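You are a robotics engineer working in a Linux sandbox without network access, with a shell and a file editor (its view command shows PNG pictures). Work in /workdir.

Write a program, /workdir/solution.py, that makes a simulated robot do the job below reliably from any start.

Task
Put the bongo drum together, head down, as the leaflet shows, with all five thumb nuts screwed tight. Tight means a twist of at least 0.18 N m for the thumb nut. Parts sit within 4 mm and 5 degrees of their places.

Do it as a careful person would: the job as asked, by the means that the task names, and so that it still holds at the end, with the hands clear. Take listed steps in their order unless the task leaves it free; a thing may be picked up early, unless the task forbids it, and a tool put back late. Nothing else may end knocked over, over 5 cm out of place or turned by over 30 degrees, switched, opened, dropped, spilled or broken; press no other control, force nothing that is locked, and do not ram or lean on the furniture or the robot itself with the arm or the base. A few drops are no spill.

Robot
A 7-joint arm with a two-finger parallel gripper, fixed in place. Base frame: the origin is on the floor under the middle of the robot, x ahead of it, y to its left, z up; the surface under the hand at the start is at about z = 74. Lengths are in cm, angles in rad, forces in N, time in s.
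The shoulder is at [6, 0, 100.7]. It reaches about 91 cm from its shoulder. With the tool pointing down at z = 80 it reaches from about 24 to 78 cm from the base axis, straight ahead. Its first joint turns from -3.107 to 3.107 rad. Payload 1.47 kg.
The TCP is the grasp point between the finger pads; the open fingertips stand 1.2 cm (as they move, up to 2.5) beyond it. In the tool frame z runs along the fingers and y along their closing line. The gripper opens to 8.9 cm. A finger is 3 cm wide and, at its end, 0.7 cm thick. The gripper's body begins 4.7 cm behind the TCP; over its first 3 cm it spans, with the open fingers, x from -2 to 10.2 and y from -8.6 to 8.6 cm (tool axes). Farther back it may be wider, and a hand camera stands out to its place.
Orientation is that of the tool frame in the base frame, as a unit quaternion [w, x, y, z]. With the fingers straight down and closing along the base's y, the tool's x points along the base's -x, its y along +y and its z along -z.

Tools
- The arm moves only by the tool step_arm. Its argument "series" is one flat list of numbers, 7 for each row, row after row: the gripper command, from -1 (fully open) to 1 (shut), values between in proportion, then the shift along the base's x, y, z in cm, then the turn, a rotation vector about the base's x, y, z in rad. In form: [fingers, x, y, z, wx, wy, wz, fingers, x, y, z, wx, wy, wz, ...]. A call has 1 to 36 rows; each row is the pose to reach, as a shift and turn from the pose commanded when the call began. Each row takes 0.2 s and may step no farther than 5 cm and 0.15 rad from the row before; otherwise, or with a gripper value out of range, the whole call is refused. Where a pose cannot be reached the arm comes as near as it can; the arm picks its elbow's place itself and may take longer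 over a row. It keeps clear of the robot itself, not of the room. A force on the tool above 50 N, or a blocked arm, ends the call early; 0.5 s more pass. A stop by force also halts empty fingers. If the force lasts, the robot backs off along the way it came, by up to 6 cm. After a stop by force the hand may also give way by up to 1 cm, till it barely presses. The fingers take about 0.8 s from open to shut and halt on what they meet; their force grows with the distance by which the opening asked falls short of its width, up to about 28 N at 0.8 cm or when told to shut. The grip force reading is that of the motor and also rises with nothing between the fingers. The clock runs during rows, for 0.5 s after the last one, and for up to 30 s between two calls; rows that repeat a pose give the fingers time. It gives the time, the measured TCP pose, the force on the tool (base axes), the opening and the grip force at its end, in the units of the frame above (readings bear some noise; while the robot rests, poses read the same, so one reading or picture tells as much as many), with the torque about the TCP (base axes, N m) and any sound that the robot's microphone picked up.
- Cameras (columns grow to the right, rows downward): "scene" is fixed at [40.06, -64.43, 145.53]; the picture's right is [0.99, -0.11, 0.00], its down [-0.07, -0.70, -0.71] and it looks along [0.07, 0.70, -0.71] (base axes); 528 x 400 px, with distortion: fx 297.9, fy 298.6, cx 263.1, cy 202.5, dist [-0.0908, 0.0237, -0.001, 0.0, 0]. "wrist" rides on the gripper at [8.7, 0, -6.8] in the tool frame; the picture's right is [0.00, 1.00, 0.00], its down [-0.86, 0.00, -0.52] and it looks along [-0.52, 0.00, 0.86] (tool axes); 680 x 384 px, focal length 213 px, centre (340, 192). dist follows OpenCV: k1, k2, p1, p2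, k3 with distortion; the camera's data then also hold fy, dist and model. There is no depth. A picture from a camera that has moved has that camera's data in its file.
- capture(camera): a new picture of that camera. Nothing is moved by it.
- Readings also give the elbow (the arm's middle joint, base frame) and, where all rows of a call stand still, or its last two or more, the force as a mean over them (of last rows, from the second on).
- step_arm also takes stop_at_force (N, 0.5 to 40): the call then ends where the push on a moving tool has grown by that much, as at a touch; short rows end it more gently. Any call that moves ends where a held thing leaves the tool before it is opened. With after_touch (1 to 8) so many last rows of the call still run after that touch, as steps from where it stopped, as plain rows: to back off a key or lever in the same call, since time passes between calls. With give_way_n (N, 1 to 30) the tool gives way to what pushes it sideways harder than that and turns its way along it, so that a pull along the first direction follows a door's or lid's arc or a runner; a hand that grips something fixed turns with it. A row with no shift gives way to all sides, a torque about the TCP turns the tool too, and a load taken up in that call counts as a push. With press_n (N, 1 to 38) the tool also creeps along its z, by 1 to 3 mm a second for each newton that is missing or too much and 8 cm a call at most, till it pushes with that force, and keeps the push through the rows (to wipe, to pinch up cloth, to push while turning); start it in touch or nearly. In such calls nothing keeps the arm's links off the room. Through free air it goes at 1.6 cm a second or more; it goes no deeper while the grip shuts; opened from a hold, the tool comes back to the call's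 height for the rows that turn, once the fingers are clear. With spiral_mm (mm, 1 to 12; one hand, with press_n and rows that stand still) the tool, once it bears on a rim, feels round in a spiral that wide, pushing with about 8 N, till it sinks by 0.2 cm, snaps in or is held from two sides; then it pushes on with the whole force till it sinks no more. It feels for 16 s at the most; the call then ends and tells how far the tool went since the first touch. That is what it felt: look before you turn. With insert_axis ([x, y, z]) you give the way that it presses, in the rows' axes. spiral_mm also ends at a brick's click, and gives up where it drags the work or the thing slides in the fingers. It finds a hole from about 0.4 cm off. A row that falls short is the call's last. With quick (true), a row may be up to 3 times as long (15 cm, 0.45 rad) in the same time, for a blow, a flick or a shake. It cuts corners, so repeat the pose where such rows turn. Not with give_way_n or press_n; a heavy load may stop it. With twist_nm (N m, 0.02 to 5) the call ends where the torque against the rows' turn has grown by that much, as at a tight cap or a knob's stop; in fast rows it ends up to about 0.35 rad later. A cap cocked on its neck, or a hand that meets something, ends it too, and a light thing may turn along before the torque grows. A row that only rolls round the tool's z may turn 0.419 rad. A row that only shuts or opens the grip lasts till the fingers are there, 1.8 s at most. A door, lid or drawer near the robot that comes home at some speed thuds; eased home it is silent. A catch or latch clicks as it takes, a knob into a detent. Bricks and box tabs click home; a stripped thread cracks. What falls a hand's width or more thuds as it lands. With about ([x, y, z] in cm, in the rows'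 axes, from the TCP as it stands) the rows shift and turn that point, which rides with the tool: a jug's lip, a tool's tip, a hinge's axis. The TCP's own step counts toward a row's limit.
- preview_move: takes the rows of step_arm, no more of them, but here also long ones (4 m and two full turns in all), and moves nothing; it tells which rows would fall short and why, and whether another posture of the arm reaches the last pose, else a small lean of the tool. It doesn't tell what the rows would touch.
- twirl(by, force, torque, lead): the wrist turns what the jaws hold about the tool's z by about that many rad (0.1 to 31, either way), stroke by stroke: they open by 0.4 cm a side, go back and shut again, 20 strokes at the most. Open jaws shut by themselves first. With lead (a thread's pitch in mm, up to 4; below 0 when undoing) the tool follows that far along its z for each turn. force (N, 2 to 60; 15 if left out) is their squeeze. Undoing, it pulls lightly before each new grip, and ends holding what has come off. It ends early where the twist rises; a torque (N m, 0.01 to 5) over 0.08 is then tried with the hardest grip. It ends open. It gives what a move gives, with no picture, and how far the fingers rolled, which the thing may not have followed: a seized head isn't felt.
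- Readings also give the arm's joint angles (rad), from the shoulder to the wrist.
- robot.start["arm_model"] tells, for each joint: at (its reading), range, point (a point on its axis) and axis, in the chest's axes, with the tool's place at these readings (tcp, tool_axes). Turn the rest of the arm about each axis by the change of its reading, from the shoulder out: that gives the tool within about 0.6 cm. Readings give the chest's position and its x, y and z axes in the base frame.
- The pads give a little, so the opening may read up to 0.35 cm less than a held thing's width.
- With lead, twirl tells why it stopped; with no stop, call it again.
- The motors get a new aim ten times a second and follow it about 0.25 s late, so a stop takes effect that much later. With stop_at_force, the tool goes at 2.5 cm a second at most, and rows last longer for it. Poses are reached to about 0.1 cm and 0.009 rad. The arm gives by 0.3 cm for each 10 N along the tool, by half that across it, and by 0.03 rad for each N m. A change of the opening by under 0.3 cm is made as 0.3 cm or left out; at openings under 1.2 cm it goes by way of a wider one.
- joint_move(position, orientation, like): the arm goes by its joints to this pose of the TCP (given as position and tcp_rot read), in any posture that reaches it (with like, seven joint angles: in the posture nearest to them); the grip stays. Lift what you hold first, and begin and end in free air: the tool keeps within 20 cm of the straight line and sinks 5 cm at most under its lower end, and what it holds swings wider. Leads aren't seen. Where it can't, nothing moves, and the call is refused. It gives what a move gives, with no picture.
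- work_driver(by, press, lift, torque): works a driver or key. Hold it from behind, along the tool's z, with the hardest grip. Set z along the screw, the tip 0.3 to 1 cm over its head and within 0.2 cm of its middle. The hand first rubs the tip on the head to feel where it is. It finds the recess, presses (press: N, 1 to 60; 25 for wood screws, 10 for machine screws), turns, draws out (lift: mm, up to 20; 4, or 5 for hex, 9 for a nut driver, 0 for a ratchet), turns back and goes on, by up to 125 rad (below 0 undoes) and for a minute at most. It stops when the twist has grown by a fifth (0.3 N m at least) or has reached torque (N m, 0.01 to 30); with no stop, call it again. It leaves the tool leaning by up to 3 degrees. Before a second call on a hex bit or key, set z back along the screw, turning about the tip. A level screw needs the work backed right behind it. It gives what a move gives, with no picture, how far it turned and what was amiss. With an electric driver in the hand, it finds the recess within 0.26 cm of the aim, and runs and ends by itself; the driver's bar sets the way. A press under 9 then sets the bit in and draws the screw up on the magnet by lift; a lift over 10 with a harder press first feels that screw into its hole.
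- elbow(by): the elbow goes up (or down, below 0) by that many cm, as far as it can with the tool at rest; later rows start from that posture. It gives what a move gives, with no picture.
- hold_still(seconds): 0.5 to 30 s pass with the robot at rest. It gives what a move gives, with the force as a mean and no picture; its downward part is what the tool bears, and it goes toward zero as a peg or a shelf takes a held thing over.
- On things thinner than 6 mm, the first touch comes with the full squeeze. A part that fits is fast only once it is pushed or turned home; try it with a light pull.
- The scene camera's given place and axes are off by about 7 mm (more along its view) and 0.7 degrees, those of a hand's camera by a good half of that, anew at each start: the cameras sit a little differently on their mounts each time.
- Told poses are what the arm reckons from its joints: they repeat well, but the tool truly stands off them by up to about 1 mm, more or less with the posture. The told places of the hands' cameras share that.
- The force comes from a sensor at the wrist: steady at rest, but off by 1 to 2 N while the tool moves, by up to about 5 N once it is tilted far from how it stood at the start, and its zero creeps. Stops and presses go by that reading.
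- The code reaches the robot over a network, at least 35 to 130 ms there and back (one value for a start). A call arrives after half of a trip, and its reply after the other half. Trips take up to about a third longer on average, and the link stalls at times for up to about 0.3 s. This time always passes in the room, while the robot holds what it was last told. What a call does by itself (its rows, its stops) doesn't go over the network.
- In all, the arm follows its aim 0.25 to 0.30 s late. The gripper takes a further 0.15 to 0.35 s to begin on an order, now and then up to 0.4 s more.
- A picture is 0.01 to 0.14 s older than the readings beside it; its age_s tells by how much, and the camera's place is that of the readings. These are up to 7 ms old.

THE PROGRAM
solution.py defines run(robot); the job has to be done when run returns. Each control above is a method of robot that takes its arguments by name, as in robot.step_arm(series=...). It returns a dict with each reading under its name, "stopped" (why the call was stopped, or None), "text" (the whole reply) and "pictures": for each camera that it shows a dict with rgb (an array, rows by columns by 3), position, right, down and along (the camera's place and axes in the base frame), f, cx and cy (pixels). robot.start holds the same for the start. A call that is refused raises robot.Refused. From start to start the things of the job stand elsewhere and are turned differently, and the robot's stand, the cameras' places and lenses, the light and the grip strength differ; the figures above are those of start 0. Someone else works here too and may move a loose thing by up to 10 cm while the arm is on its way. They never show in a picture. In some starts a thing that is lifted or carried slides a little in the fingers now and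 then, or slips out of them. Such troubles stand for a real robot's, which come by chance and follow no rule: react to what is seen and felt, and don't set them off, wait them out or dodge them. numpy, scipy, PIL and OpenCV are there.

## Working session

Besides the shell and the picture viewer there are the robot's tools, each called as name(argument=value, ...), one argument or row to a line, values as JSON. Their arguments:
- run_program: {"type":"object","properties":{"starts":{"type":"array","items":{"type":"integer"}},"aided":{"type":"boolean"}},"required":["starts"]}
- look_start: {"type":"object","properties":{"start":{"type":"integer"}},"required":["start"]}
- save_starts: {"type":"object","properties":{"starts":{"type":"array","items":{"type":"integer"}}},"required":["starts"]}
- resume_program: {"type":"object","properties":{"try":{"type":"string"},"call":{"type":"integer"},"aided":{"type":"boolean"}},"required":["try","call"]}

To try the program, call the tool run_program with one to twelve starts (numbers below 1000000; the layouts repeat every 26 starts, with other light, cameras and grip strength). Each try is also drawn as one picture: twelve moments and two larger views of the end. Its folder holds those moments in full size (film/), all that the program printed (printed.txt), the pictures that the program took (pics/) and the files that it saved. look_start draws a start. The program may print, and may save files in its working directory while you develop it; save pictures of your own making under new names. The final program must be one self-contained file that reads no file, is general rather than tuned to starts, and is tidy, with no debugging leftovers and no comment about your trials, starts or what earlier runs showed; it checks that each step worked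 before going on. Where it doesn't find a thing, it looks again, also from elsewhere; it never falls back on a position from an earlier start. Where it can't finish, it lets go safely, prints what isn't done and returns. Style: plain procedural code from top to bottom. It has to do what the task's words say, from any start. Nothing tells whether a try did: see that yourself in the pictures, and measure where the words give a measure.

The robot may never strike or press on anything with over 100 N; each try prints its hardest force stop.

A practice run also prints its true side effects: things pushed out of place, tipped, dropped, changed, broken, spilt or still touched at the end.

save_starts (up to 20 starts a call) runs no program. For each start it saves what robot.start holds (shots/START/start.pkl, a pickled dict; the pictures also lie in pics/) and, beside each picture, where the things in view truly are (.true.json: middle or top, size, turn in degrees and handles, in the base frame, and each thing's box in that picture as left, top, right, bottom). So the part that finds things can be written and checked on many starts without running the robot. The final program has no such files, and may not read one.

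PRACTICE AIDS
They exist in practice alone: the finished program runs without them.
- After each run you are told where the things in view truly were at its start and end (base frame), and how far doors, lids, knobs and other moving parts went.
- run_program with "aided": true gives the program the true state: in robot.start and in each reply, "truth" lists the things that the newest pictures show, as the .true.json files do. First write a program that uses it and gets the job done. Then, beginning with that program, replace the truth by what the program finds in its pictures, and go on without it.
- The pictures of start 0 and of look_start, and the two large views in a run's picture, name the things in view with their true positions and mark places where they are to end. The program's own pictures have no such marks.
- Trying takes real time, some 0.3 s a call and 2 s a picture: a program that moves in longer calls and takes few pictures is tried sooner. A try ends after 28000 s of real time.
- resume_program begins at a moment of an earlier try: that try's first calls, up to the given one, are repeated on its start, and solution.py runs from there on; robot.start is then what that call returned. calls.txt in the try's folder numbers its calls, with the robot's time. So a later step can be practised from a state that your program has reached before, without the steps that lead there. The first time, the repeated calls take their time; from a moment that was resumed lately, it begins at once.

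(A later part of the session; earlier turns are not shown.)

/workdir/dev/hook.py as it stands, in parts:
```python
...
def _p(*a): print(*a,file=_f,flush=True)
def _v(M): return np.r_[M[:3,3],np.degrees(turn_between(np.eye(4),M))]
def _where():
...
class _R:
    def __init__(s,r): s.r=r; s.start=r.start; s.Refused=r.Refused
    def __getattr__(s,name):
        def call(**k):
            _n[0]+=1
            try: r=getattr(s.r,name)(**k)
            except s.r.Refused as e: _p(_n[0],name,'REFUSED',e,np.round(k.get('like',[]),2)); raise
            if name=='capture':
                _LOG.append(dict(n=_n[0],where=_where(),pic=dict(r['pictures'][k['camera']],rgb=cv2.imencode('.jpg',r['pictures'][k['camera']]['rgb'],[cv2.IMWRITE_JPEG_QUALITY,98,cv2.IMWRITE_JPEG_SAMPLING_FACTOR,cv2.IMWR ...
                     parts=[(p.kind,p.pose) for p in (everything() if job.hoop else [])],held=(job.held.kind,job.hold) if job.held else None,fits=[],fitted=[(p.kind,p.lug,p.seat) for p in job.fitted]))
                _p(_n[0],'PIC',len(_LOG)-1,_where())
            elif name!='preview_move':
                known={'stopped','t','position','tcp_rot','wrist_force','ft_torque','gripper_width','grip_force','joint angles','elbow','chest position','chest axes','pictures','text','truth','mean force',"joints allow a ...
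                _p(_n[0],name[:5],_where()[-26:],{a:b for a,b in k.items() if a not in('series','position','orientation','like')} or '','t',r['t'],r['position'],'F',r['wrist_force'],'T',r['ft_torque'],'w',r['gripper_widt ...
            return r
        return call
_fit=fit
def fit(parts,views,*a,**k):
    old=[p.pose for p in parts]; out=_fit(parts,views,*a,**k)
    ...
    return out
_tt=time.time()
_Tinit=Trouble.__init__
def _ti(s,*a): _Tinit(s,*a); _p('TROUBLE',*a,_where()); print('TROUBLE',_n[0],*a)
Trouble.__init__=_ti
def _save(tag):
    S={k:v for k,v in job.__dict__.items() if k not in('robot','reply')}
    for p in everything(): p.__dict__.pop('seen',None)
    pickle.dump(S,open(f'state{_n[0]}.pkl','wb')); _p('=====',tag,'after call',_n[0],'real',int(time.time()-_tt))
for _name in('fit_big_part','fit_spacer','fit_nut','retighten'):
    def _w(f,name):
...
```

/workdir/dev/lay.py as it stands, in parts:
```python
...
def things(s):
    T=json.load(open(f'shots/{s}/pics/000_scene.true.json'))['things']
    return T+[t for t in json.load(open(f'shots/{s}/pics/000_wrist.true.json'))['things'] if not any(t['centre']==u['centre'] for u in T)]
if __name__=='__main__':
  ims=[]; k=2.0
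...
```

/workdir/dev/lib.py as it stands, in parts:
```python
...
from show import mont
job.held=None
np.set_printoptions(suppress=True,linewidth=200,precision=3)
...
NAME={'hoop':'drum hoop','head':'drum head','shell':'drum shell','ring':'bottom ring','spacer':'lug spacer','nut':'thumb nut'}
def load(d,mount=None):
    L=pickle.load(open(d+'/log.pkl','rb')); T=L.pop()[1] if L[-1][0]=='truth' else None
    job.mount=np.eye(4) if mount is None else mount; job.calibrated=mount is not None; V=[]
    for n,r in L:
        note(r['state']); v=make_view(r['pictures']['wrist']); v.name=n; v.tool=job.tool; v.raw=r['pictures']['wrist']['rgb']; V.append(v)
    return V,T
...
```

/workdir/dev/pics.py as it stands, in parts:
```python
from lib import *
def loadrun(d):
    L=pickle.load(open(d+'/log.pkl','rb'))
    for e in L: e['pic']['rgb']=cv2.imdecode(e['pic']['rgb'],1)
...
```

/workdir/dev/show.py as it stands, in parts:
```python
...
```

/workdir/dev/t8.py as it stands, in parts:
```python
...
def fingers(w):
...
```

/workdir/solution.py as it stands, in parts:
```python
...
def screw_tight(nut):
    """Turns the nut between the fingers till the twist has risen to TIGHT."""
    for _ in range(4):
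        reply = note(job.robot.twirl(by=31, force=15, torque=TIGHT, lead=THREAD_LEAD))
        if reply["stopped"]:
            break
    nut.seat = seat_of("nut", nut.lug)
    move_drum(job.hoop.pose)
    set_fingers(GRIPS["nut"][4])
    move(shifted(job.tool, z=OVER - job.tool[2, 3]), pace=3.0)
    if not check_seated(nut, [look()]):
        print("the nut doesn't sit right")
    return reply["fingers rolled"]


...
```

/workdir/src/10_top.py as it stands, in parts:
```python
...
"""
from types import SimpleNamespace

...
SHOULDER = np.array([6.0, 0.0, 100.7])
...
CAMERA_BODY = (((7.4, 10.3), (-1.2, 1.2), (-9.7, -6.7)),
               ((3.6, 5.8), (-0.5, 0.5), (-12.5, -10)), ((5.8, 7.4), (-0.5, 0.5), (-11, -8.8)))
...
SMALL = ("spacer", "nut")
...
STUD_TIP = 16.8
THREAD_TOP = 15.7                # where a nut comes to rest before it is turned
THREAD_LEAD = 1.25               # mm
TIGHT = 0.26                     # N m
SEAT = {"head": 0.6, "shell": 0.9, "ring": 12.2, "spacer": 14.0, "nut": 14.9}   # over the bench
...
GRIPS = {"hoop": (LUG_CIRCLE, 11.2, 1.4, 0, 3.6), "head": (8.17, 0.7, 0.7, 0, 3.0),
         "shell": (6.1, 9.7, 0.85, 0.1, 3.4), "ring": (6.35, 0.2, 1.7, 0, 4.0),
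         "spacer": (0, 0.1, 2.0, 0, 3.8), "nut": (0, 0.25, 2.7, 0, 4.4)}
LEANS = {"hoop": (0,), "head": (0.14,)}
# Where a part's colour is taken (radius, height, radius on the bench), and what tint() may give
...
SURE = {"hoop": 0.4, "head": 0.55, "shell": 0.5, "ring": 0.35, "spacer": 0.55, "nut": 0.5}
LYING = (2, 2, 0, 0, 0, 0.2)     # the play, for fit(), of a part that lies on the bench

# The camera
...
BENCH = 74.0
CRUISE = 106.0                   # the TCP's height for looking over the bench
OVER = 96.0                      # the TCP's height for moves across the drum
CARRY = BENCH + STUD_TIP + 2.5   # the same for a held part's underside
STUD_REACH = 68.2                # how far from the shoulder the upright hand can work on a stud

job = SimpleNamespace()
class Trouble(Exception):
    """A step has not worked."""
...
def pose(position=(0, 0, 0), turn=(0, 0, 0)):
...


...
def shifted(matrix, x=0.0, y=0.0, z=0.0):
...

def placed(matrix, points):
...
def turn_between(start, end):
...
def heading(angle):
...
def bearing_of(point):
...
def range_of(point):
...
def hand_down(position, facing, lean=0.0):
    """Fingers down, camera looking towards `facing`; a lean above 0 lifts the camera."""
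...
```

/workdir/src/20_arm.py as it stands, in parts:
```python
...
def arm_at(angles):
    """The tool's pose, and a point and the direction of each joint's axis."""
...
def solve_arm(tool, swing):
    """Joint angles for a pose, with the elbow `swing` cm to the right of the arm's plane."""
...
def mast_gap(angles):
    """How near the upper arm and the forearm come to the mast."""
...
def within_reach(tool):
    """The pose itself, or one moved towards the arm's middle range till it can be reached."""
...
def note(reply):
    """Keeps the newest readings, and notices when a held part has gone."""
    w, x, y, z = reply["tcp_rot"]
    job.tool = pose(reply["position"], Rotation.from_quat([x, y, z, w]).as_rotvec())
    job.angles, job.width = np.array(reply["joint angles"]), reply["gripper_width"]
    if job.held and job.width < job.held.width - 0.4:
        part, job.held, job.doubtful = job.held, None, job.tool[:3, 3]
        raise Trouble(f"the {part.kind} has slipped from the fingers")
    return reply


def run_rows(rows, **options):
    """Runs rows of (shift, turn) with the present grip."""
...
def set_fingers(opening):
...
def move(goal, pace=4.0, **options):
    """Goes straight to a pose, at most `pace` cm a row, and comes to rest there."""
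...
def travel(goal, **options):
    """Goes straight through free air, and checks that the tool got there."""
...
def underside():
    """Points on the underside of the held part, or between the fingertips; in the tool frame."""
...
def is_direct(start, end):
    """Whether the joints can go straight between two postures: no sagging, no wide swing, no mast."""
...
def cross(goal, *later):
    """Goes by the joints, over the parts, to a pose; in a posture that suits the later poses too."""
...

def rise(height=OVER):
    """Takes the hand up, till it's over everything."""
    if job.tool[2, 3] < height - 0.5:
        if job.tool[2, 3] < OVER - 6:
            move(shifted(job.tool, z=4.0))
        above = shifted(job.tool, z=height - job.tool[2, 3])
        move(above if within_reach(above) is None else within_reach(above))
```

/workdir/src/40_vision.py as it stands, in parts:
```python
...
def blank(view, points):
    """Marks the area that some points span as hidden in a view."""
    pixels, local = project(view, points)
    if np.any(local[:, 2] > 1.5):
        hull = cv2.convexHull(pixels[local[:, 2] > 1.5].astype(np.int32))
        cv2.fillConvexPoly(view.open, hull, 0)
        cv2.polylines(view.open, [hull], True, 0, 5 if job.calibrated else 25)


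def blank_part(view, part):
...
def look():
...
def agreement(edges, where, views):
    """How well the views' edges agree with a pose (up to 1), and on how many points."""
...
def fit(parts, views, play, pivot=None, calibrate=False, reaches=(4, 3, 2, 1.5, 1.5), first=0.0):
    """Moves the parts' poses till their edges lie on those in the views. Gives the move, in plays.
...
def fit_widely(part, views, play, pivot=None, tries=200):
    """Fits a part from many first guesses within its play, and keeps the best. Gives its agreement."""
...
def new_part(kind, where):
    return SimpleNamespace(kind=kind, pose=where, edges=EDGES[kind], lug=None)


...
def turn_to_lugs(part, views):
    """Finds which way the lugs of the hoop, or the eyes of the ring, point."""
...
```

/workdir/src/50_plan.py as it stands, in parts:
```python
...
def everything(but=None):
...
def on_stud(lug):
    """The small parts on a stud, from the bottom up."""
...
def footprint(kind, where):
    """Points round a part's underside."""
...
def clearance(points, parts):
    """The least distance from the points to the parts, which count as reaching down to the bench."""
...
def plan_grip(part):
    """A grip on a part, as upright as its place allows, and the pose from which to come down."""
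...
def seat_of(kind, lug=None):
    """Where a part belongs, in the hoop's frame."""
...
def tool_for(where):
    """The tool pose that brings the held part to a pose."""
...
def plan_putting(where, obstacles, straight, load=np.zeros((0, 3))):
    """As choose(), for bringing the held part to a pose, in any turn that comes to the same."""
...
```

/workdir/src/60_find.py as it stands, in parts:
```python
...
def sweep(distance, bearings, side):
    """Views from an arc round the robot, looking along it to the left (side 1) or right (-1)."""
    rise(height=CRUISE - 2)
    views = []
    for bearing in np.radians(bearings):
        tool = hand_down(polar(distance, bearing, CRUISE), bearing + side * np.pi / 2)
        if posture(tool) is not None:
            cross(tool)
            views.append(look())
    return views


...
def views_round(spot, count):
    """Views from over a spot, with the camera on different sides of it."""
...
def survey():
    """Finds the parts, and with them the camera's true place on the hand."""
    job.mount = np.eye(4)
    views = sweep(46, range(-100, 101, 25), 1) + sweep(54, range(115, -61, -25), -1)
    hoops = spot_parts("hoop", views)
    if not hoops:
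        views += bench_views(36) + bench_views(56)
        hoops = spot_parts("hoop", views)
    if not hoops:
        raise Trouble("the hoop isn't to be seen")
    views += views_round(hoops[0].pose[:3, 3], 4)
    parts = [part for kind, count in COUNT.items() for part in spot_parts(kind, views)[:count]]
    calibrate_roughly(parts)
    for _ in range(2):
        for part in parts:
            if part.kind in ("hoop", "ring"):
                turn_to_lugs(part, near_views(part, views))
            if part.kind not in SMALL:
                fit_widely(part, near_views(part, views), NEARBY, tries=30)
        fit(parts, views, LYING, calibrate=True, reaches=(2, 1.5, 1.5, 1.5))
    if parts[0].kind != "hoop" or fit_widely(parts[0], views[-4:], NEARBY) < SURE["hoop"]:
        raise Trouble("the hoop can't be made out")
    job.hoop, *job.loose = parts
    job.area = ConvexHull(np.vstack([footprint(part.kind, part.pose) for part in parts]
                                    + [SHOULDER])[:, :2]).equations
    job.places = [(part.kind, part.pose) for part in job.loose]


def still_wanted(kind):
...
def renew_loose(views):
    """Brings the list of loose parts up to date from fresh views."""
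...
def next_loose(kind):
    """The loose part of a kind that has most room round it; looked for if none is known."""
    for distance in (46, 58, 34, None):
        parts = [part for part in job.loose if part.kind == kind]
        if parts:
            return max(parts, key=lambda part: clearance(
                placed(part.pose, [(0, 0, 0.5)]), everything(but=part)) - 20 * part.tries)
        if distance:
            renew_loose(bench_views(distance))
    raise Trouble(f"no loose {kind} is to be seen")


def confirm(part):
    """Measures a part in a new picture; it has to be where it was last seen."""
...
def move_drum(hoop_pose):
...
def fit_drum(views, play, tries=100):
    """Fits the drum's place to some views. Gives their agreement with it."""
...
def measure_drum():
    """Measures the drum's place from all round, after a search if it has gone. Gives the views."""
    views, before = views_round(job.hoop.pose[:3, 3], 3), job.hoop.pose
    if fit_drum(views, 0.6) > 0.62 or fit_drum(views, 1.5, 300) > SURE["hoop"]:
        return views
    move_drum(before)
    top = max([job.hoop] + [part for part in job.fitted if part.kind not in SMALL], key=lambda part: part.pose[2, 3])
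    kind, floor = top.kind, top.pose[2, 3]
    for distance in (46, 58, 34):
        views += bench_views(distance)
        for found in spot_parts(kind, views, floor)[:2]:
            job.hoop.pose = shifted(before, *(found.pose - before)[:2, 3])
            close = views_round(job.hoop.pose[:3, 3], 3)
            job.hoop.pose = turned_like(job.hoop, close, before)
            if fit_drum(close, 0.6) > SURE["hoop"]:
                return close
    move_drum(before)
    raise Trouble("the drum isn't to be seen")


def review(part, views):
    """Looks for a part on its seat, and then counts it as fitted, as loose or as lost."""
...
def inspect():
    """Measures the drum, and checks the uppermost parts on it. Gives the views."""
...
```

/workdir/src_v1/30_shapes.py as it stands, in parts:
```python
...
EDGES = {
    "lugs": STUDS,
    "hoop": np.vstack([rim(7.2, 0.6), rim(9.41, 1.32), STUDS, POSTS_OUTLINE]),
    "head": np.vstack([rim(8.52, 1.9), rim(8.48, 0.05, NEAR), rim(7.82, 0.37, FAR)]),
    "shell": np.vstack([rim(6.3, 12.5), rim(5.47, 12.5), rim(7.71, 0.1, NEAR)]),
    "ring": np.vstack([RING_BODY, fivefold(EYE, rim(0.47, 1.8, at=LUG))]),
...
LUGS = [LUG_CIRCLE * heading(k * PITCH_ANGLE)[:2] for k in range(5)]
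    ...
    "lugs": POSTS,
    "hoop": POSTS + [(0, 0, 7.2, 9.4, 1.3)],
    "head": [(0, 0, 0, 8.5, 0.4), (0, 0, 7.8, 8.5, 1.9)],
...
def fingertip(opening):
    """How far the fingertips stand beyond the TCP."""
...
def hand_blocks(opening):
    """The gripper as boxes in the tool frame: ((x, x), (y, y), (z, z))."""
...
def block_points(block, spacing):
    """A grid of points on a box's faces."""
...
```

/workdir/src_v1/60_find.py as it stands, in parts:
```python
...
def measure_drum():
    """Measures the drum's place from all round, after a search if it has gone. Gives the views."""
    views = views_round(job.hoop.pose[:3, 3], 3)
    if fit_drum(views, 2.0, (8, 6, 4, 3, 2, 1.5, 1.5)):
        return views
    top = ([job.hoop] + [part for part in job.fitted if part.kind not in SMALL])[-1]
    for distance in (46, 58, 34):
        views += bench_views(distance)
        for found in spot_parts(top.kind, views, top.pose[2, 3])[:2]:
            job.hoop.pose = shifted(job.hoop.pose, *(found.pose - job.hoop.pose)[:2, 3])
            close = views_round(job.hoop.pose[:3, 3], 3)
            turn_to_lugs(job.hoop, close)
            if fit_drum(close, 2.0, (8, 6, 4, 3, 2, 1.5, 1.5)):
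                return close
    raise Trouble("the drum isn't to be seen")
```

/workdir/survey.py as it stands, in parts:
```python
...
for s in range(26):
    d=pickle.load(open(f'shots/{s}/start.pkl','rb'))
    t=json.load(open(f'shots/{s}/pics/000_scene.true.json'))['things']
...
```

```bash
cd /workdir && cat > src/70_work.py <<'E'


# ---------------------------------------------------------------- handling

def feel_down(goal, force=4.0):
    """Goes gently to a pose below, or till something is touched. Gives the height left over."""
    move(goal, pace=0.5, stop_at_force=force)
    return job.tool[2, 3] - goal[2, 3]


def close_on(part):
    """Comes down on a part and shuts the fingers on it."""
    job.doubtful = part.pose[:3, 3]
    grip, above = plan_grip(part)
    thickness, opening = GRIPS[part.kind][2], GRIPS[part.kind][4]
    rise()
    set_fingers(opening)
    cross(above, grip)
    grip = np.linalg.inv(part.pose) @ grip
    if part.kind not in SMALL:
        confirm(part)
    travel(shifted(part.pose @ grip, z=4.0))
    confirm(part)
    move(shifted(part.pose @ grip, z=3.0))
    if feel_down(part.pose @ grip) > 0.3:
        raise Trouble(f"the fingers met something over the {part.kind}")
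    set_fingers(0)
    if not thickness - 0.4 < job.width < thickness + 0.6:
        set_fingers(opening)
        raise Trouble(f"the fingers missed the {part.kind}")
    job.held, job.hold, part.width = part, np.linalg.inv(job.tool) @ part.pose, job.width
    job.loose = [other for other in job.loose if other is not part]
    if part.kind in SMALL:
        job.hold[1, 3] = 0


def check_hold():
    """Measures how the held part sits in the fingers. Gives the view of what lies beyond it."""
    part, view, pivot = job.held, look(), job.tool @ pose((0, 0, 2))
    part.pose, part.edges = job.tool @ job.hold, EDGES[part.kind]
    if part.kind not in SMALL:
        fit_widely(part, [view], (0.3, 0.1, 0.4, 0.05, 0.05, 0.05), pivot)
    elif abs(fit([part], [view], (0.3, 0.01, 0.03, 0.003, 0.03, 0.003), pivot, reaches=(8, 6, 4, 3, 2, 1.5))[0]) > 0.9:
        # So large a shift in the picture means that it has slid towards the fingertips.
        part.pose = job.tool @ job.hold
        fit_widely(part, [view], (0.03, 0.01, 0.4, 0.003, 0.03, 0.003), pivot, tries=40)
    job.hold = np.linalg.inv(job.tool) @ part.pose
    blank_part(view, part)
    return view


def take(part):
    close_on(part)
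    move(shifted(job.tool, z=4.0), pace=1.5)
    check_hold()


def let_go():
    part, job.held = job.held, None
    set_fingers(GRIPS[part.kind][2] + 1.2)


def carry(tool, above):
    """Lifts the held part over the studs, and carries it to the upper of two poses."""
    go_up(CARRY - placed(job.tool, underside())[:, 2].min(), pace=3.0)
    cross(above, tool)


def set_down():
    """Puts the held part on a clear place where a part lay before, in easy reach."""
    part = job.held
    places = [where for kind, where in job.places if part.kind in SMALL or kind == part.kind]
    room = [clearance(footprint(part.kind, where), everything()) for where in places]
    costs = [0.2 * abs(range_of(where[:3, 3]) - 48) + 0.03 * np.linalg.norm((where - job.tool)[:3, 3]) - min(gap, 7)
             for where, gap in zip(places, room)]
    plans = (plan_putting(places[index], everything(), 4.0, footprint(part.kind, places[index]))
             for index in np.argsort(costs) if room[index] > 0.15)
    plan = next(filter(None, plans), None)
    if plan is None:
        raise Trouble(f"there's no clear place for the {part.kind}")
    where = plan[0] @ job.hold
    carry(*plan)
    check_hold()
    move(tool_for(shifted(where, z=4.0)), stop_at_force=5)
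    if feel_down(tool_for(shifted(where, z=-0.6)), 3.0) > (1.3 if part.kind in SMALL else 2.0):
        job.places = [place for place in job.places if np.linalg.norm((place[1] - where)[:3, 3]) > 0.1]
        raise Trouble(f"something lies where the {part.kind} was to be put down")
    part.pose = shifted(where, *(job.tool @ job.hold - where)[:2, 3])
    job.loose.append(part)
    let_go()
    rise()


def fetch(kind):
    """Takes a loose part. A small one that only the leaning hand reaches is first put nearer."""
    part = next_loose(kind)
    for _ in range(3):
        take(part)
        if kind not in SMALL or job.hold[2, 2] < -np.cos(0.07):
            return part
        set_down()
    raise Trouble(f"the {kind} can't be taken upright")


def pull_hoop_near():
    """Slides the hoop by its nearest lug, as far as the upright hand needs to reach every stud."""
    lugs = placed(job.hoop.pose, [(*lug, 0) for lug in LUGS])
    if max(map(range_of, lugs)) < STUD_REACH:
        return
    inward = bearing_of(job.hoop.pose[:3, 3]) + np.pi
    pulls = [distance * heading(inward + angle)
             for distance in np.arange(0.5, 16, 0.25) for angle in np.arange(-0.6, 0.61, 0.15)]
    pulls = [pull for pull in pulls if max(map(range_of, lugs + pull)) < STUD_REACH - 0.4]
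    pull = min(pulls, key=lambda pull: np.linalg.norm(pull)
               + 3 / (clearance(footprint("hoop", shifted(job.hoop.pose, *pull)), job.loose) + 0.3))
    close_on(job.hoop)
    before = job.tool
    move(shifted(before, *pull), pace=0.4, stop_at_force=20)
    move_drum(shifted(job.hoop.pose, *(job.tool - before)[:2, 3]))
    let_go()
    measure_drum()


def height_over(seat):
    """How far the held part is above a seat."""
    return (job.tool @ job.hold - job.hoop.pose @ seat)[2, 3]


def line_up(seat, height, play=0.02):
    """Looks at the held part and the drum, then brings the part to a height straight over its seat."""
    view = check_hold()
    fit_drum([view], play, tries=30 if job.held.kind in SMALL else 1)
    score, count = agreement(job.hoop.edges, job.hoop.pose, [view])
    if score < 0.3 and count > 30:
        raise Trouble("the drum isn't where it was")
    move(tool_for(shifted(job.hoop.pose @ seat, z=height)))


def lower_onto(seat, leeway):
    """Lowers the held part till it bears on its seat. Where it lands too high, aims anew, then feels round."""
    for miss in range(4):
        feel_down(tool_for(shifted(job.hoop.pose @ seat, z=-leeway)), 3.0 + miss)
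        if height_over(seat) > leeway and miss > 0:
            run_rows([np.zeros(6)] * 2, press_n=8, spiral_mm=2 + miss, insert_axis=[0, 0, -1])
            feel_down(shifted(job.tool, z=-height_over(seat) - leeway), 5.0)
        if height_over(seat) < leeway:
            return
        move(shifted(job.tool, z=0.6))
        line_up(seat, height_over(seat), play=0.2)
    raise Trouble(f"the {job.held.kind} doesn't go onto its seat")


def bring(kind, lug=None):
    """Fetches a part and lines it up over its seat, just over the tips of the studs."""
    part = fetch(kind)
    part.lug, part.seat = lug, seat_of(kind, lug)
    plan = plan_putting(job.hoop.pose @ part.seat, [new_part("lugs", job.hoop.pose)], STUD_TIP + 1.0 - SEAT[kind])
    if plan is None:
        raise Trouble(f"there's no way to bring the {kind} to its seat")
    part.seat = np.linalg.inv(job.hoop.pose) @ plan[0] @ job.hold
    carry(*plan)
    line_up(part.seat, STUD_TIP + 0.9 - SEAT[kind])
    if kind not in ("head", "shell"):
        line_up(part.seat, STUD_TIP + 0.4 - SEAT[kind])
    return part


def add_to_drum(part):
    job.fitted.append(part)
    move_drum(job.hoop.pose)


def screw_tight(nut):
    """Turns the nut between the fingers till the twist has risen to TIGHT; in the second round, till it stays."""
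    for _ in range(6):
        reply = note(job.robot.twirl(by=31, force=15, torque=TIGHT, lead=THREAD_LEAD))
        if job.width < GRIPS["nut"][2] + 0.3:
            raise Trouble("the nut isn't between the fingers")
        if "torque" in (reply["stopped"] or "") and (nut.rounds == 0 or reply["fingers rolled"] < 1.2):
            nut.seat, nut.rounds = seat_of("nut", nut.lug), nut.rounds + 1
            set_fingers(GRIPS["nut"][4])
            return
    raise Trouble("the nut doesn't get tight")


# ---------------------------------------------------------------- the steps

def fit_big_part(kind):
    pull_hoop_near()
    part = bring(kind)
    if kind != "ring":
        if feel_down(tool_for(shifted(job.hoop.pose @ part.seat, z=3.0))) > 0.5:
            raise Trouble(f"the {kind} met something on its way down")
        line_up(part.seat, 2.4)
    lower_onto(part.seat, 0.3)
    let_go()
    add_to_drum(part)
    go_up(max(OVER - job.tool[2, 3], 4.0), pace=2.0)


def fit_spacer(lug):
    part = bring("spacer", lug)
    lower_onto(part.seat, 0.3)
    let_go()
    add_to_drum(part)


def fit_nut(lug):
    part = bring("nut", lug)
    part.seat = shifted(part.seat, z=THREAD_TOP - SEAT["nut"])
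    lower_onto(part.seat, 0.4)
    job.held = None
    add_to_drum(part)
    screw_tight(part)


def tighten(lug):
    """Takes hold of a nut that is on its stud, and screws it tight."""
    nut = on_stud(lug)[-1]
    spot = nut.pose[:3, 3] + (0, 0, 0.35 + fingertip(GRIPS["nut"][2]))
    grip = hand_down(spot, bearing_of(spot) - np.pi)
    rise()
    set_fingers(GRIPS["nut"][4])
    cross(shifted(grip, z=3.2), grip)
    if fit_drum([look()], 0.2, tries=30) < SURE["hoop"]:
        raise Trouble("the drum isn't where it was")
    grip[:2, 3] = nut.pose[:2, 3]
    move(shifted(grip, z=2.0))
    if feel_down(grip) > 0.3:
        raise Trouble("the fingers met something over the nut")
    screw_tight(nut)


def steps_left():
    """The leaflet's steps that aren't done yet, in their order: name, function, arguments."""
    steps = [] if job.hoop else [("finding the parts", survey)]
    steps += [(f"fitting the {kind}", fit_big_part, kind) for kind in ("head", "shell", "ring") if still_wanted(kind)]
    steps += [(f"fitting spacer {lug + 1}", fit_spacer, lug) for lug in range(5) if not on_stud(lug)]
    rounds = {part.lug: part.rounds for part in job.fitted if part.kind == "nut"}
    steps += [(f"fitting nut {lug + 1}", tighten if lug in rounds else fit_nut, lug)
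              for lug in CROSSWISE if not rounds.get(lug)]
    return steps + [(f"checking nut {lug + 1}", tighten, lug) for lug in CROSSWISE if rounds.get(lug, 0) < 2]


def recover():
    """After a mishap: frees the hand, and takes stock of the drum and the loose parts anew."""
    if job.held:
        set_down()
    if job.hoop:
        set_fingers(max(job.width, 2.0))
        views, close = views_round(job.doubtful, 4), inspect()
        renew_loose(views + close)
        part, job.dropped = job.dropped, None
        if part and part.seat is not None and sum(
                other.kind == part.kind for other in job.loose) < still_wanted(part.kind):
            review(part, close)


def withdraw():
    """Puts down what is held, if need be right where it is, and takes the hand away."""
    with suppress(Trouble, job.robot.Refused):
        if job.held:
            set_down()
    with suppress(Trouble, job.robot.Refused):
        if job.held:
            feel_down(shifted(job.tool, z=BENCH - job.tool[2, 3]))
            let_go()
    with suppress(Trouble, job.robot.Refused):
        set_fingers(max(job.width, 2.0))
        rise(CRUISE)


def begin(robot):
    job.robot, job.grip, job.fitted, job.loose = robot, -1.0, [], []
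    job.hoop = job.held = job.dropped = None
    note(robot.start)


def run(robot):
    begin(robot)
    mishaps, in_a_row = 0, 0
    while mishaps < 25 and in_a_row < 7:
        try:
            if in_a_row:
                recover()
            if not steps_left():
                break
            _, step, *arguments = steps_left()[0]
            step(*arguments)
            inspect()
            in_a_row = 0
        except (Trouble, robot.Refused) as trouble:
            print("Trouble:", trouble)
            mishaps, in_a_row = mishaps + 1, in_a_row + 1
    withdraw()
    if steps_left():
        print("Not done:", ", ".join(step[0] for step in steps_left()))
    else:
        print("The drum is together, and its nuts are tight.")
E
python - <<'E'
p='/workdir/src/10_top.py'; s=open(p).read()
s=s.replace("from types import SimpleNamespace","from contextlib import suppress\nfrom types import SimpleNamespace")
s=s.replace('''LEANS = {"hoop": (0,), "head": (0.14,)}''','''LEANS = {"hoop": (0,), "head": (0.14,), "any": (0, 0.1, -0.1, 0.2, -0.2, 0.3, -0.3, 0.4, 0.5, 0.6, 0.7, 0.8)}
CROSSWISE = (0, 2, 4, 1, 3)''')
s=s.replace('''LYING = (2, 2, 0, 0, 0, 0.2)     # the play, for fit(), of a part that lies on the bench
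''','''# Plays for fit(), along and about x, y and z: of a part on the bench, and of one on its seat
LYING = (2, 2, 0, 0, 0, 0.2)
NEARBY = (0.5, 0.5, 0, 0, 0, 0.04)
SEAT_PLAY = {"spacer": (0.08, 0.08, 0.05, 0, 0, 0), "nut": (0.08, 0.08, 0.3, 0, 0, 0),
             "any": (0.3, 0.3, 0.3, 0.03, 0.03, 0.02)}
''')
s=s.replace("STUD_REACH = 68.2 ","STUD_REACH = 67.8 ")
open(p,'w').write(s)
p='/workdir/src/20_arm.py'; s=open(p).read()
s=s[:s.index('def rise(')]+'''def go_up(distance, pace=4.0):
    """Goes up, and towards the middle range where the arm doesn't reach straight up."""
    above = shifted(job.tool, z=distance)
    reached = within_reach(above)
    if distance > 0.3:
        move(above if reached is None else reached, pace)


def rise(height=OVER):
    """Takes the fingers off what is between them, and the hand up till it's over everything."""
    if job.tool[2, 3] < OVER - 6:
        move(shifted(job.tool, z=4.0))
    go_up(height - job.tool[2, 3])
'''
s=s.replace('''        part, job.held, job.doubtful = job.held, None, job.tool[:3, 3]
        raise Trouble(f"the {part.kind} has slipped from the fingers")''','''        job.dropped, job.held, job.doubtful = job.held, None, job.tool[:3, 3]
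        raise Trouble(f"the {job.dropped.kind} has slipped from the fingers")''')
open(p,'w').write(s)
p='/workdir/src/30_shapes.py'; s=open(p).read()
s=s.replace("POSTS + [(0, 0, 7.2, 9.4, 1.3)]","POSTS + [(0, 0, 7.2, 9.4, 1.0)]")
open(p,'w').write(s)
p='/workdir/src/40_vision.py'; s=open(p).read()
s=s.replace("5 if job.calibrated else 25","5 if job.hoop else 25").replace("edges=EDGES[kind], lug=None)","edges=EDGES[kind], lug=None, seat=None, rounds=0)")
open(p,'w').write(s)
p='/workdir/src/60_find.py'; s=open(p).read()
s=s.replace("job.hoop.pose = turned_like(job.hoop, close, before)","turn_to_lugs(job.hoop, close)")
s=s.replace('''            return max(parts, key=lambda part: clearance(
                placed(part.pose, [(0, 0, 0.5)]), everything(but=part)) - 20 * part.tries)''','''            return max(parts, key=lambda part: clearance(placed(part.pose, [(0, 0, 0.5)]), everything(but=part)))''')
s=s.replace('''    job.places = [(part.kind, part.pose) for part in job.loose]
''','''    job.places = [(part.kind, part.pose) for part in job.loose]
    job.doubtful = job.hoop.pose[:3, 3]
''')
s=s.replace("rise(height=CRUISE - 2)","rise(CRUISE - 2)")
open(p,'w').write(s)
E
grep -n "reply\|calibrated" dev/hook.py dev/lib.py dev/pics.py | cut -c1-160
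```

```text
dev/hook.py:19:                _LOG.append(dict(n=_n[0],where=_where(),pic=dict(r['pictures'][k['camera']],rgb=cv2.imencode('.jpg',r['pictures'][k['camera']]['r
dev/hook.py:41:    S={k:v for k,v in job.__dict__.items() if k not in('robot','reply')}
dev/lib.py:11:    job.mount=np.eye(4) if mount is None else mount; job.calibrated=mount is not None; V=[]
dev/pics.py:7:    job.mount=e['mount'] if mount is None else mount; job.calibrated=True; e['state'].setdefault('joint angles',[0]*7); note(e['state']); v=make_v
```

```bash
cd /workdir && python - <<'E'
p='/workdir/src/20_arm.py'; s=open(p).read()
s=s.replace("if job.tool[2, 3] < OVER - 6:","if job.tool[2, 3] < OVER - 4:")
open(p,'w').write(s)
p='/workdir/src/70_work.py'; s=open(p).read()
s=s.replace("    for _ in range(6):\n        reply = note(job.robot.twirl","    for _ in range(4):\n        reply = note(job.robot.twirl")
open(p,'w').write(s)
p='/workdir/dev/lib.py'; s=open(p).read()
s=s.replace("job.held=None","job.held=None; job.hoop=True").replace("job.calibrated=mount is not None","job.hoop=(mount is not None) or None").replace("note(r['state'])","r['state'].setdefault('joint angles',[0]*7); note(r['state'])")
open(p,'w').write(s)
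p='/workdir/dev/hook.py'; s=open(p).read()
s=s.replace("state={a:b for a,b in job.reply.items() if a not in('pictures','truth')}","state={a:b for a,b in _last[0].items() if a not in('pictures','truth')}")
s=s.replace("_n=[0];","_n=[0]; _last=[None]; _depth=[0];")
s=s.replace("            elif name!='preview_move':\n","            elif name!='preview_move':\n                _last[0]=r\n")
s=s.replace("def __init__(s,r): s.r=r;","def __init__(s,r): _last[0]=r.start; s.r=r;")
a=s.index("_fit=fit\n"); b=s.index("_tt=time.time()")
s=s[:a]+'''def _logged(f,wide):
    def _g(parts,views,*a,**k):
        P=[parts] if wide else parts; old=[p.pose for p in P]; _depth[0]+=1
        try: out=f(parts,views,*a,**k)
        finally: _depth[0]-=1
        if _depth[0]: return out
        for p,o in list(zip(P,old))[:4 if k.get('calibrate') else 1]:
            _p('      fit'+'W'*wide,p.kind,'' if p.lug is None else f'@{p.lug}',len(views),'at',p.pose[:3,3],'tilt',np.degrees(p.pose[:2,2]).round(1),'d',(p.pose-o)[:3,3],np.degrees(turn_between(o,p.pose)).round(1),'agree',np.round(agreement(p.edges,p.pose,views),2),
               *(('hold',(np.linalg.inv(job.tool)@p.pose)[:3,3]) if p is job.held else ()))
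            if _LOG: _LOG[-1]['fits'].append((p.kind,p.pose,p.edges.astype(np.float32)))
        if k.get('calibrate'): _p('      mount',_v(job.mount),[p.kind[0:2] for p in P])
        return out
    return _g
fit=_logged(fit,False); fit_widely=_logged(fit_widely,True)
'''+s[b:]
s=s.replace("('fit_big_part','fit_spacer','fit_nut','retighten')","('fit_big_part','fit_spacer','fit_nut','tighten','recover')")
s=s.replace("    for p in everything(): p.__dict__.pop('seen',None)","    for p in (everything() if job.hoop else [])+[p for p in (job.held,job.dropped) if p]: p.__dict__.pop('seen',None)")
s=s.replace("_p('TROUBLE',*a,_where()); print('TROUBLE',_n[0],*a)","_p('TROUBLE',*a,_where()); print('at call',_n[0],end=' ')")
s=s.replace("'q',np.round(r['joint angles'],2).tolist()","'q',np.round(r['joint angles'],2).tolist(),*(('like',np.round(k['like'],2).tolist()) if 'like' in k and np.abs(np.subtract(k['like'],r['joint angles'])).max()>0.3 else ())")
open(p,'w').write(s)
E
cat > dev/t9.py <<'E'
# the whole job on a kinematic mock of the robot, with true places and no vision
from lib import *
from lay import things
import lib
def setup(s):
    job.robot=SimpleNamespace(start=pickle.load(open(f'shots/{s}/start.pkl','rb'))); P=[]
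    for kind in NAME:
        for t in things(s):
            if t['name']==NAME[kind]:
                a=np.radians(t['yaw']+90); off={'hoop':.85,'ring':1.03}.get(kind,0)
                P.append(new_part(kind,pose((*(t['centre'][:2]-off*heading(a)[:2]),BENCH),(0,0,a))))
    job.hoop=P[0]; job.loose=P[1:]; job.fitted=[]
    job.area=ConvexHull(np.vstack([footprint(p.kind,p.pose) for p in P]+[SHOULDER])[:,:2]).equations
    job.places=[(p.kind,p.pose) for p in job.loose]; job.doubtful=job.hoop.pose[:3,3]
class Mock:
    class Refused(Exception): pass
    def __init__(s,start): s.start=start; s.q=np.array(start['joint angles']); s.T=arm_at(s.q)[0]; s.w=8.9; s.n=0; s.nj=0; s.notes=[]; s.target=None
    def reply(s,**k):
        x,y,z,w=Rotation.from_matrix(s.T[:3,:3]).as_quat(); s.n+=1
        return {'position':s.T[:3,3].tolist(),'tcp_rot':[w,x,y,z],'joint angles':s.q,'gripper_width':s.w,'stopped':None,**k}
    def step_arm(s,series,**k):
        r=np.reshape(series,(-1,7)); T=s.T.copy(); T[:3,3]+=r[-1,1:4]; T[:3,:3]=pose(turn=r[-1,4:])[:3,:3]@T[:3,:3]
        w=8.9*(1-r[-1,0])/2; s.w=w if w>0.01 else (job.held.width if job.held else GRIPS[s.target][2])
        if job.held and k.get('stop_at_force') and job.held is not job.hoop:
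            f=BENCH+({**SEAT,'nut':THREAD_TOP}[job.held.kind] if np.linalg.norm((T@job.hold-job.hoop.pose)[:2,3])<11 else 0)
            T[2,3]+=max(f-(T@job.hold)[2,3],0)
        sw=(arm_at(s.q)[1][3]-SHOULDER)@heading(bearing_of(s.T[:3,3])-np.pi/2); q=solve_arm(T,sw)
        if q is None: s.notes.append('unreach r%.0f z%.0f'%(range_of(T[:3,3]),T[2,3]))
        else:
            s.q=q
            if mast_gap(q)<10.5: s.notes.append('mast %.1f'%mast_gap(q))
        s.T=T; return s.reply()
    def joint_move(s,position,orientation,like):
        if not is_direct(s.q,np.array(like)): s.notes.append('indirect r%.0f b%.0f>r%.0f b%.0f'%(range_of(s.T[:3,3]),np.degrees(bearing_of(s.T[:3,3])),range_of(position),np.degrees(bearing_of(position))))
        w,x,y,z=orientation; s.T=pose(position,Rotation.from_quat([x,y,z,w]).as_rotvec()); s.q=np.array(like); s.nj+=1; return s.reply()
    def twirl(s,**k): s.w=3.9; return s.reply(stopped='torque',**{'fingers rolled':0.1})
if __name__=='__main__':
  G=lib.__dict__; pg=plan_grip
  def plan_grip2(p):
      g,a=pg(p); job.robot.target=p.kind; lean=np.arcsin(g[2,0]); hand=np.vstack([block_points(b,.5) for b in hand_blocks(GRIPS[p.kind][4])+list(CAMERA_BODY)])
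      gap=clearance(placed(g,hand),everything(but=p))
      if abs(lean)>.15 or gap<1: job.robot.notes.append(f'{p.kind[:2]}:r{range_of(p.pose[:3,3]):.0f},l{lean:.1f},g{gap:.1f}')
      return g,a
  def md():
      return views_round(job.hoop.pose[:3,3],3)
  G.update(look=lambda:None,confirm=lambda p:None,check_hold=lambda:None,fit_drum=lambda *a,**k:1,agreement=lambda *a:(1,100),review=lambda *a:None,measure_drum=md,renew_loose=lambda v:None,plan_grip=plan_grip2)
  for s in map(int,sys.argv[1:]):
    t0=time.time(); setup(s); R=Mock(job.robot.start); h0=job.hoop.pose
    def sv(): sweep(46, range(-100, 101, 25), 1); sweep(54, range(115, -61, -25), -1); setup(s); job.robot=R; views_round(job.hoop.pose[:3,3],4)
    G['survey']=sv; run(R)
    print(s,'calls',R.n,'joint',R.nj,'pull %.1f'%np.linalg.norm((job.hoop.pose-h0)[:3,3]),' '.join(R.notes),'%.0fs'%(time.time()-t0),flush=True)
E
nproc; (python dev/t9.py 0 1 2 3 4 5 6 7 8 9 10 11 12 > /tmp/a.txt 2>&1 &  python dev/t9.py 13 14 15 16 17 18 19 20 21 22 23 24 25 > /tmp/b.txt 2>&1; wait); grep -hv "together" /tmp/a.txt /tmp/b.txt | cut -c1-400
```

```text
2
0 calls 338 joint 125 pull 0.0 indirect r46 b100>r47 b102 indirect r54 b115>r54 b111 indirect r54 b107>r54 b102 sp:r29,l-0.2,g3.3 7s
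1 calls 337 joint 137 pull 0.0 indirect r46 b100>r47 b102 indirect r54 b115>r54 b111 indirect r54 b107>r54 b102 sh:r78,l0.3,g10.0 10s
2 calls 325 joint 125 pull 0.0 indirect r46 b100>r47 b102 indirect r54 b115>r54 b111 indirect r54 b107>r54 b102 3s
Trouble: no loose spacer is to be seen
Trouble: no loose spacer is to be seen
Trouble: no loose spacer is to be seen
Trouble: no loose spacer is to be seen
Trouble: no loose spacer is to be seen
Trouble: no loose spacer is to be seen
Trouble: no loose spacer is to be seen
Not done: fitting spacer 5, fitting nut 1, fitting nut 3, fitting nut 5, fitting nut 2, fitting nut 4, checking nut 1, checking nut 3, checking nut 5, checking nut 2, checking nut 4
3 calls 977 joint 861 pull 0.0 indirect r46 b100>r47 b102 indirect r54 b115>r54 b111 indirect r54 b107>r54 b102 indirect r63 b106>r61 b101 indirect r43 b106>r45 b115 indirect r49 b104>r51 b100 indirect r46 b100>r46 b103 indirect r51 b112>r52 b110 indirect r52 b103>r52 b100 indirect r58 b100>r58 b103 indirect r58 b110>r58 b113 indirect r64 b103>r64 b100 indirect r36 b107>r36 b110 indirect r40 b110>
Trouble: there's no way to take the spacer
Trouble: there's no way to take the spacer
Trouble: there's no way to take the spacer
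Trouble: there's no way to take the spacer
Trouble: there's no way to take the spacer
Trouble: there's no way to take the spacer
Trouble: there's no way to take the spacer
Not done: fitting spacer 2, fitting spacer 3, fitting spacer 4, fitting spacer 5, fitting nut 1, fitting nut 3, fitting nut 5, fitting nut 2, fitting nut 4, checking nut 1, checking nut 3, checking nut 5, checking nut 2, checking nut 4
4 calls 171 joint 100 pull 0.0 indirect r46 b100>r47 b102 indirect r54 b115>r54 b111 indirect r54 b107>r54 b102 75s
5 calls 356 joint 132 pull 0.0 indirect r46 b100>r47 b102 indirect r54 b115>r54 b111 indirect r54 b107>r54 b102 sp:r79,l0.3,g10.0 unreach r52 z77 unreach r52 z77 9s
Trouble: there's no way to take the spacer
Trouble: there's no way to take the spacer
Trouble: there's no way to take the spacer
Trouble: there's no way to take the spacer
Trouble: there's no way to take the spacer
Trouble: there's no way to take the spacer
Trouble: there's no way to take the spacer
Not done: fitting spacer 1, fitting spacer 2, fitting spacer 3, fitting spacer 4, fitting spacer 5, fitting nut 1, fitting nut 3, fitting nut 5, fitting nut 2, fitting nut 4, checking nut 1, checking nut 3, checking nut 5, checking nut 2, checking nut 4
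6 calls 229 joint 183 pull 0.0 indirect r46 b100>r47 b102 indirect r54 b115>r54 b111 indirect r54 b107>r54 b102 indirect r36 b-36>r24 b-42 indirect r24 b-42>r36 b-42 indirect r36 b-42>r28 b-42 indirect r28 b-42>r36 b-36 indirect r36 b-36>r24 b-42 indirect r24 b-42>r36 b-42 indirect r36 b-42>r28 b-42 indirect r28 b-42>r36 b-36 indirect r36 b-36>r24 b-42 indirect r24 b-42>r36 b-42 indirect r36 b-42>
Trouble: there's no way to take the nut
Trouble: there's no way to take the nut
Trouble: there's no way to take the nut
Trouble: there's no way to take the nut
Trouble: there's no way to take the nut
Trouble: there's no way to take the nut
Trouble: there's no way to take the nut
Not done: fitting nut 4, checking nut 1, checking nut 3, checking nut 5, checking nut 2, checking nut 4
7 calls 326 joint 162 pull 0.0 indirect r46 b100>r47 b102 indirect r54 b115>r54 b111 indirect r54 b107>r54 b102 indirect r45 b109>r45 b114 indirect r43 b113>r41 b107 indirect r59 b105>r56 b100 19s
8 calls 367 joint 145 pull 4.5 indirect r46 b100>r47 b102 indirect r54 b115>r54 b111 indirect r54 b107>r54 b102 indirect r53 b105>r53 b99 indirect r61 b103>r59 b99 nu:r78,l0.3,g10.0 nu:r41,l-0.0,g0.9 9s
9 calls 368 joint 132 pull 0.0 indirect r46 b100>r47 b102 indirect r54 b115>r54 b111 indirect r54 b107>r54 b102 ri:r80,l0.3,g10.0 nu:r44,l-0.0,g0.8 nu:r76,l0.2,g10.0 nu:r65,l0.1,g0.6 8s
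10 calls 372 joint 136 pull 0.0 indirect r46 b100>r47 b102 indirect r54 b115>r54 b111 indirect r54 b107>r54 b102 nu:r75,l0.2,g10.0 unreach r50 z77 unreach r50 z77 nu:r79,l0.4,g10.0 13s
11 calls 343 joint 130 pull 0.0 indirect r35 b28>r37 b7 indirect r46 b100>r47 b102 indirect r54 b115>r54 b111 indirect r54 b107>r54 b102 sp:r44,l-0.0,g0.4 nu:r83,l0.5,g10.0 nu:r70,l-0.0,g0.3 10s
12 calls 337 joint 137 pull 0.0 indirect r46 b100>r47 b102 indirect r54 b115>r54 b111 indirect r54 b107>r54 b102 indirect r53 b103>r52 b107 indirect r52 b107>r51 b112 indirect r52 b106>r52 b100 6s
13 calls 412 joint 164 pull 0.0 indirect r43 b114>r44 b78 indirect r46 b100>r47 b102 indirect r54 b115>r54 b111 indirect r54 b107>r54 b102 sp:r75,l0.2,g3.1 indirect r53 b97>r49 b108 sp:r85,l0.7,g10.0 indirect r55 b99>r49 b109 indirect r49 b108>r49 b108 indirect r49 b108>r49 b108 indirect r49 b108>r49 b108 indirect r49 b103>r49 b97 sp:r42,l-0.0,g0.4 17s
14 calls 380 joint 144 pull 0.0 indirect r46 b100>r47 b102 indirect r54 b115>r54 b111 indirect r54 b107>r54 b102 mast 10.4 mast 10.3 mast 10.3 mast 10.5 sp:r30,l0.2,g2.5 indirect r36 b102>r37 b110 indirect r40 b111>r44 b104 sp:r79,l0.3,g10.0 12s
Trouble: there's no way to take the spacer
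Trouble: there's no way to take the spacer
Trouble: there's no way to take the spacer
Trouble: there's no way to take the spacer
Trouble: there's no way to take the spacer
Trouble: there's no way to take the spacer
Trouble: there's no way to take the spacer
Not done: fitting spacer 1, fitting spacer 2, fitting spacer 3, fitting spacer 4, fitting spacer 5, fitting nut 1, fitting nut 3, fitting nut 5, fitting nut 2, fitting nut 4, checking nut 1, checking nut 3, checking nut 5, checking nut 2, checking nut 4
15 calls 230 joint 184 pull 0.0 indirect r46 b100>r47 b102 indirect r54 b115>r54 b111 indirect r54 b107>r54 b102 indirect r36 b-29>r25 b-33 indirect r25 b-33>r36 b-33 indirect r36 b-33>r25 b-33 indirect r25 b-33>r36 b-29 indirect r36 b-29>r25 b-33 indirect r25 b-33>r36 b-33 indirect r36 b-33>r25 b-33 indirect r25 b-33>r36 b-29 indirect r36 b-29>r25 b-33 indirect r25 b-33>r36 b-33 indirect r36 b-33
16 calls 343 joint 131 pull 0.0 indirect r40 b-1>r42 b-34 indirect r46 b100>r47 b102 indirect r54 b115>r54 b111 indirect r54 b107>r54 b102 sh:r75,l0.2,g10.0 ri:r79,l0.2,g10.0 9s
Trouble: there's no way to take the spacer
Trouble: there's no way to take the spacer
Trouble: there's no way to take the spacer
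Trouble: there's no way to take the spacer
Trouble: there's no way to take the spacer
Trouble: there's no way to take the spacer
Trouble: there's no way to take the spacer
Not done: fitting spacer 3, fitting spacer 4, fitting spacer 5, fitting nut 1, fitting nut 3, fitting nut 5, fitting nut 2, fitting nut 4, checking nut 1, checking nut 3, checking nut 5, checking nut 2, checking nut 4
17 calls 265 joint 193 pull 0.0 indirect r46 b100>r47 b102 indirect r54 b115>r54 b111 indirect r54 b107>r54 b102 indirect r36 b-37>r26 b-40 indirect r26 b-40>r36 b-40 indirect r36 b-40>r24 b-40 indirect r24 b-40>r36 b-37 indirect r36 b-37>r26 b-40 indirect r26 b-40>r36 b-40 indirect r36 b-40>r24 b-40 indirect r24 b-40>r36 b-37 indirect r36 b-37>r26 b-40 indirect r26 b-40>r36 b-40 indirect r36 b-40
18 calls 370 joint 134 pull 0.0 indirect r46 b100>r47 b102 indirect r54 b115>r54 b111 indirect r54 b107>r54 b102 sp:r83,l0.5,g10.0 nu:r29,l-0.2,g3.4 14s
19 calls 376 joint 143 pull 4.7 indirect r46 b100>r47 b102 indirect r54 b115>r54 b111 indirect r54 b107>r54 b102 ri:r81,l0.3,g10.0 sp:r45,l0.8,g0.8 indirect r48 b34>r44 b33 nu:r48,l0.1,g0.2 7s
20 calls 369 joint 145 pull 0.0 indirect r46 b100>r47 b102 indirect r54 b115>r54 b111 indirect r54 b107>r54 b102 sp:r75,l0.2,g10.0 indirect r58 b96>r54 b103 indirect r54 b103>r49 b111 indirect r48 b103>r49 b100 7s
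Trouble: there's no way to take the spacer
Trouble: there's no way to take the spacer
Trouble: there's no way to take the spacer
Trouble: there's no way to take the spacer
Trouble: there's no way to take the spacer
Trouble: there's no way to take the spacer
Trouble: there's no way to take the spacer
Not done: fitting spacer 1, fitting spacer 2, fitting spacer 3, fitting spacer 4, fitting spacer 5, fitting nut 1, fitting nut 3, fitting nut 5, fitting nut 2, fitting nut 4, checking nut 1, checking nut 3, checking nut 5, checking nut 2, checking nut 4
21 calls 140 joint 94 pull 0.0 indirect r46 b100>r47 b102 indirect r54 b115>r54 b111 indirect r54 b107>r54 b102 63s
22 calls 356 joint 132 pull 0.0 indirect r46 b100>r47 b102 indirect r54 b115>r54 b111 indirect r54 b107>r54 b102 5s
23 calls 330 joint 130 pull 0.0 indirect r46 b100>r47 b102 indirect r54 b115>r54 b111 indirect r54 b107>r54 b102 indirect r63 b106>r62 b101 3s
24 calls 383 joint 171 pull 0.0 indirect r46 b100>r47 b102 indirect r54 b115>r54 b111 indirect r54 b107>r54 b102 indirect r52 b101>r50 b106 indirect r50 b106>r48 b110 indirect r42 b106>r43 b103 indirect r43 b103>r45 b101 indirect r45 b101>r48 b97 indirect r60 b102>r59 b98 sp:r26,l-0.3,g10.0 indirect r37 b102>r26 b104 indirect r45 b106>r45 b100 sp:r38,l-0.0,g0.9 indirect r55 b103>r55 b101 indirect 
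Trouble: there's no way to take the spacer
Trouble: there's no way to take the spacer
Trouble: there's no way to take the spacer
Trouble: there's no way to take the spacer
Trouble: there's no way to take the spacer
Trouble: there's no way to take the spacer
Trouble: there's no way to take the spacer
Not done: fitting spacer 1, fitting spacer 2, fitting spacer 3, fitting spacer 4, fitting spacer 5, fitting nut 1, fitting nut 3, fitting nut 5, fitting nut 2, fitting nut 4, checking nut 1, checking nut 3, checking nut 5, checking nut 2, checking nut 4
25 calls 139 joint 93 pull 0.0 indirect r46 b100>r47 b102 indirect r54 b115>r54 b111 indirect r54 b107>r54 b102 31s
```

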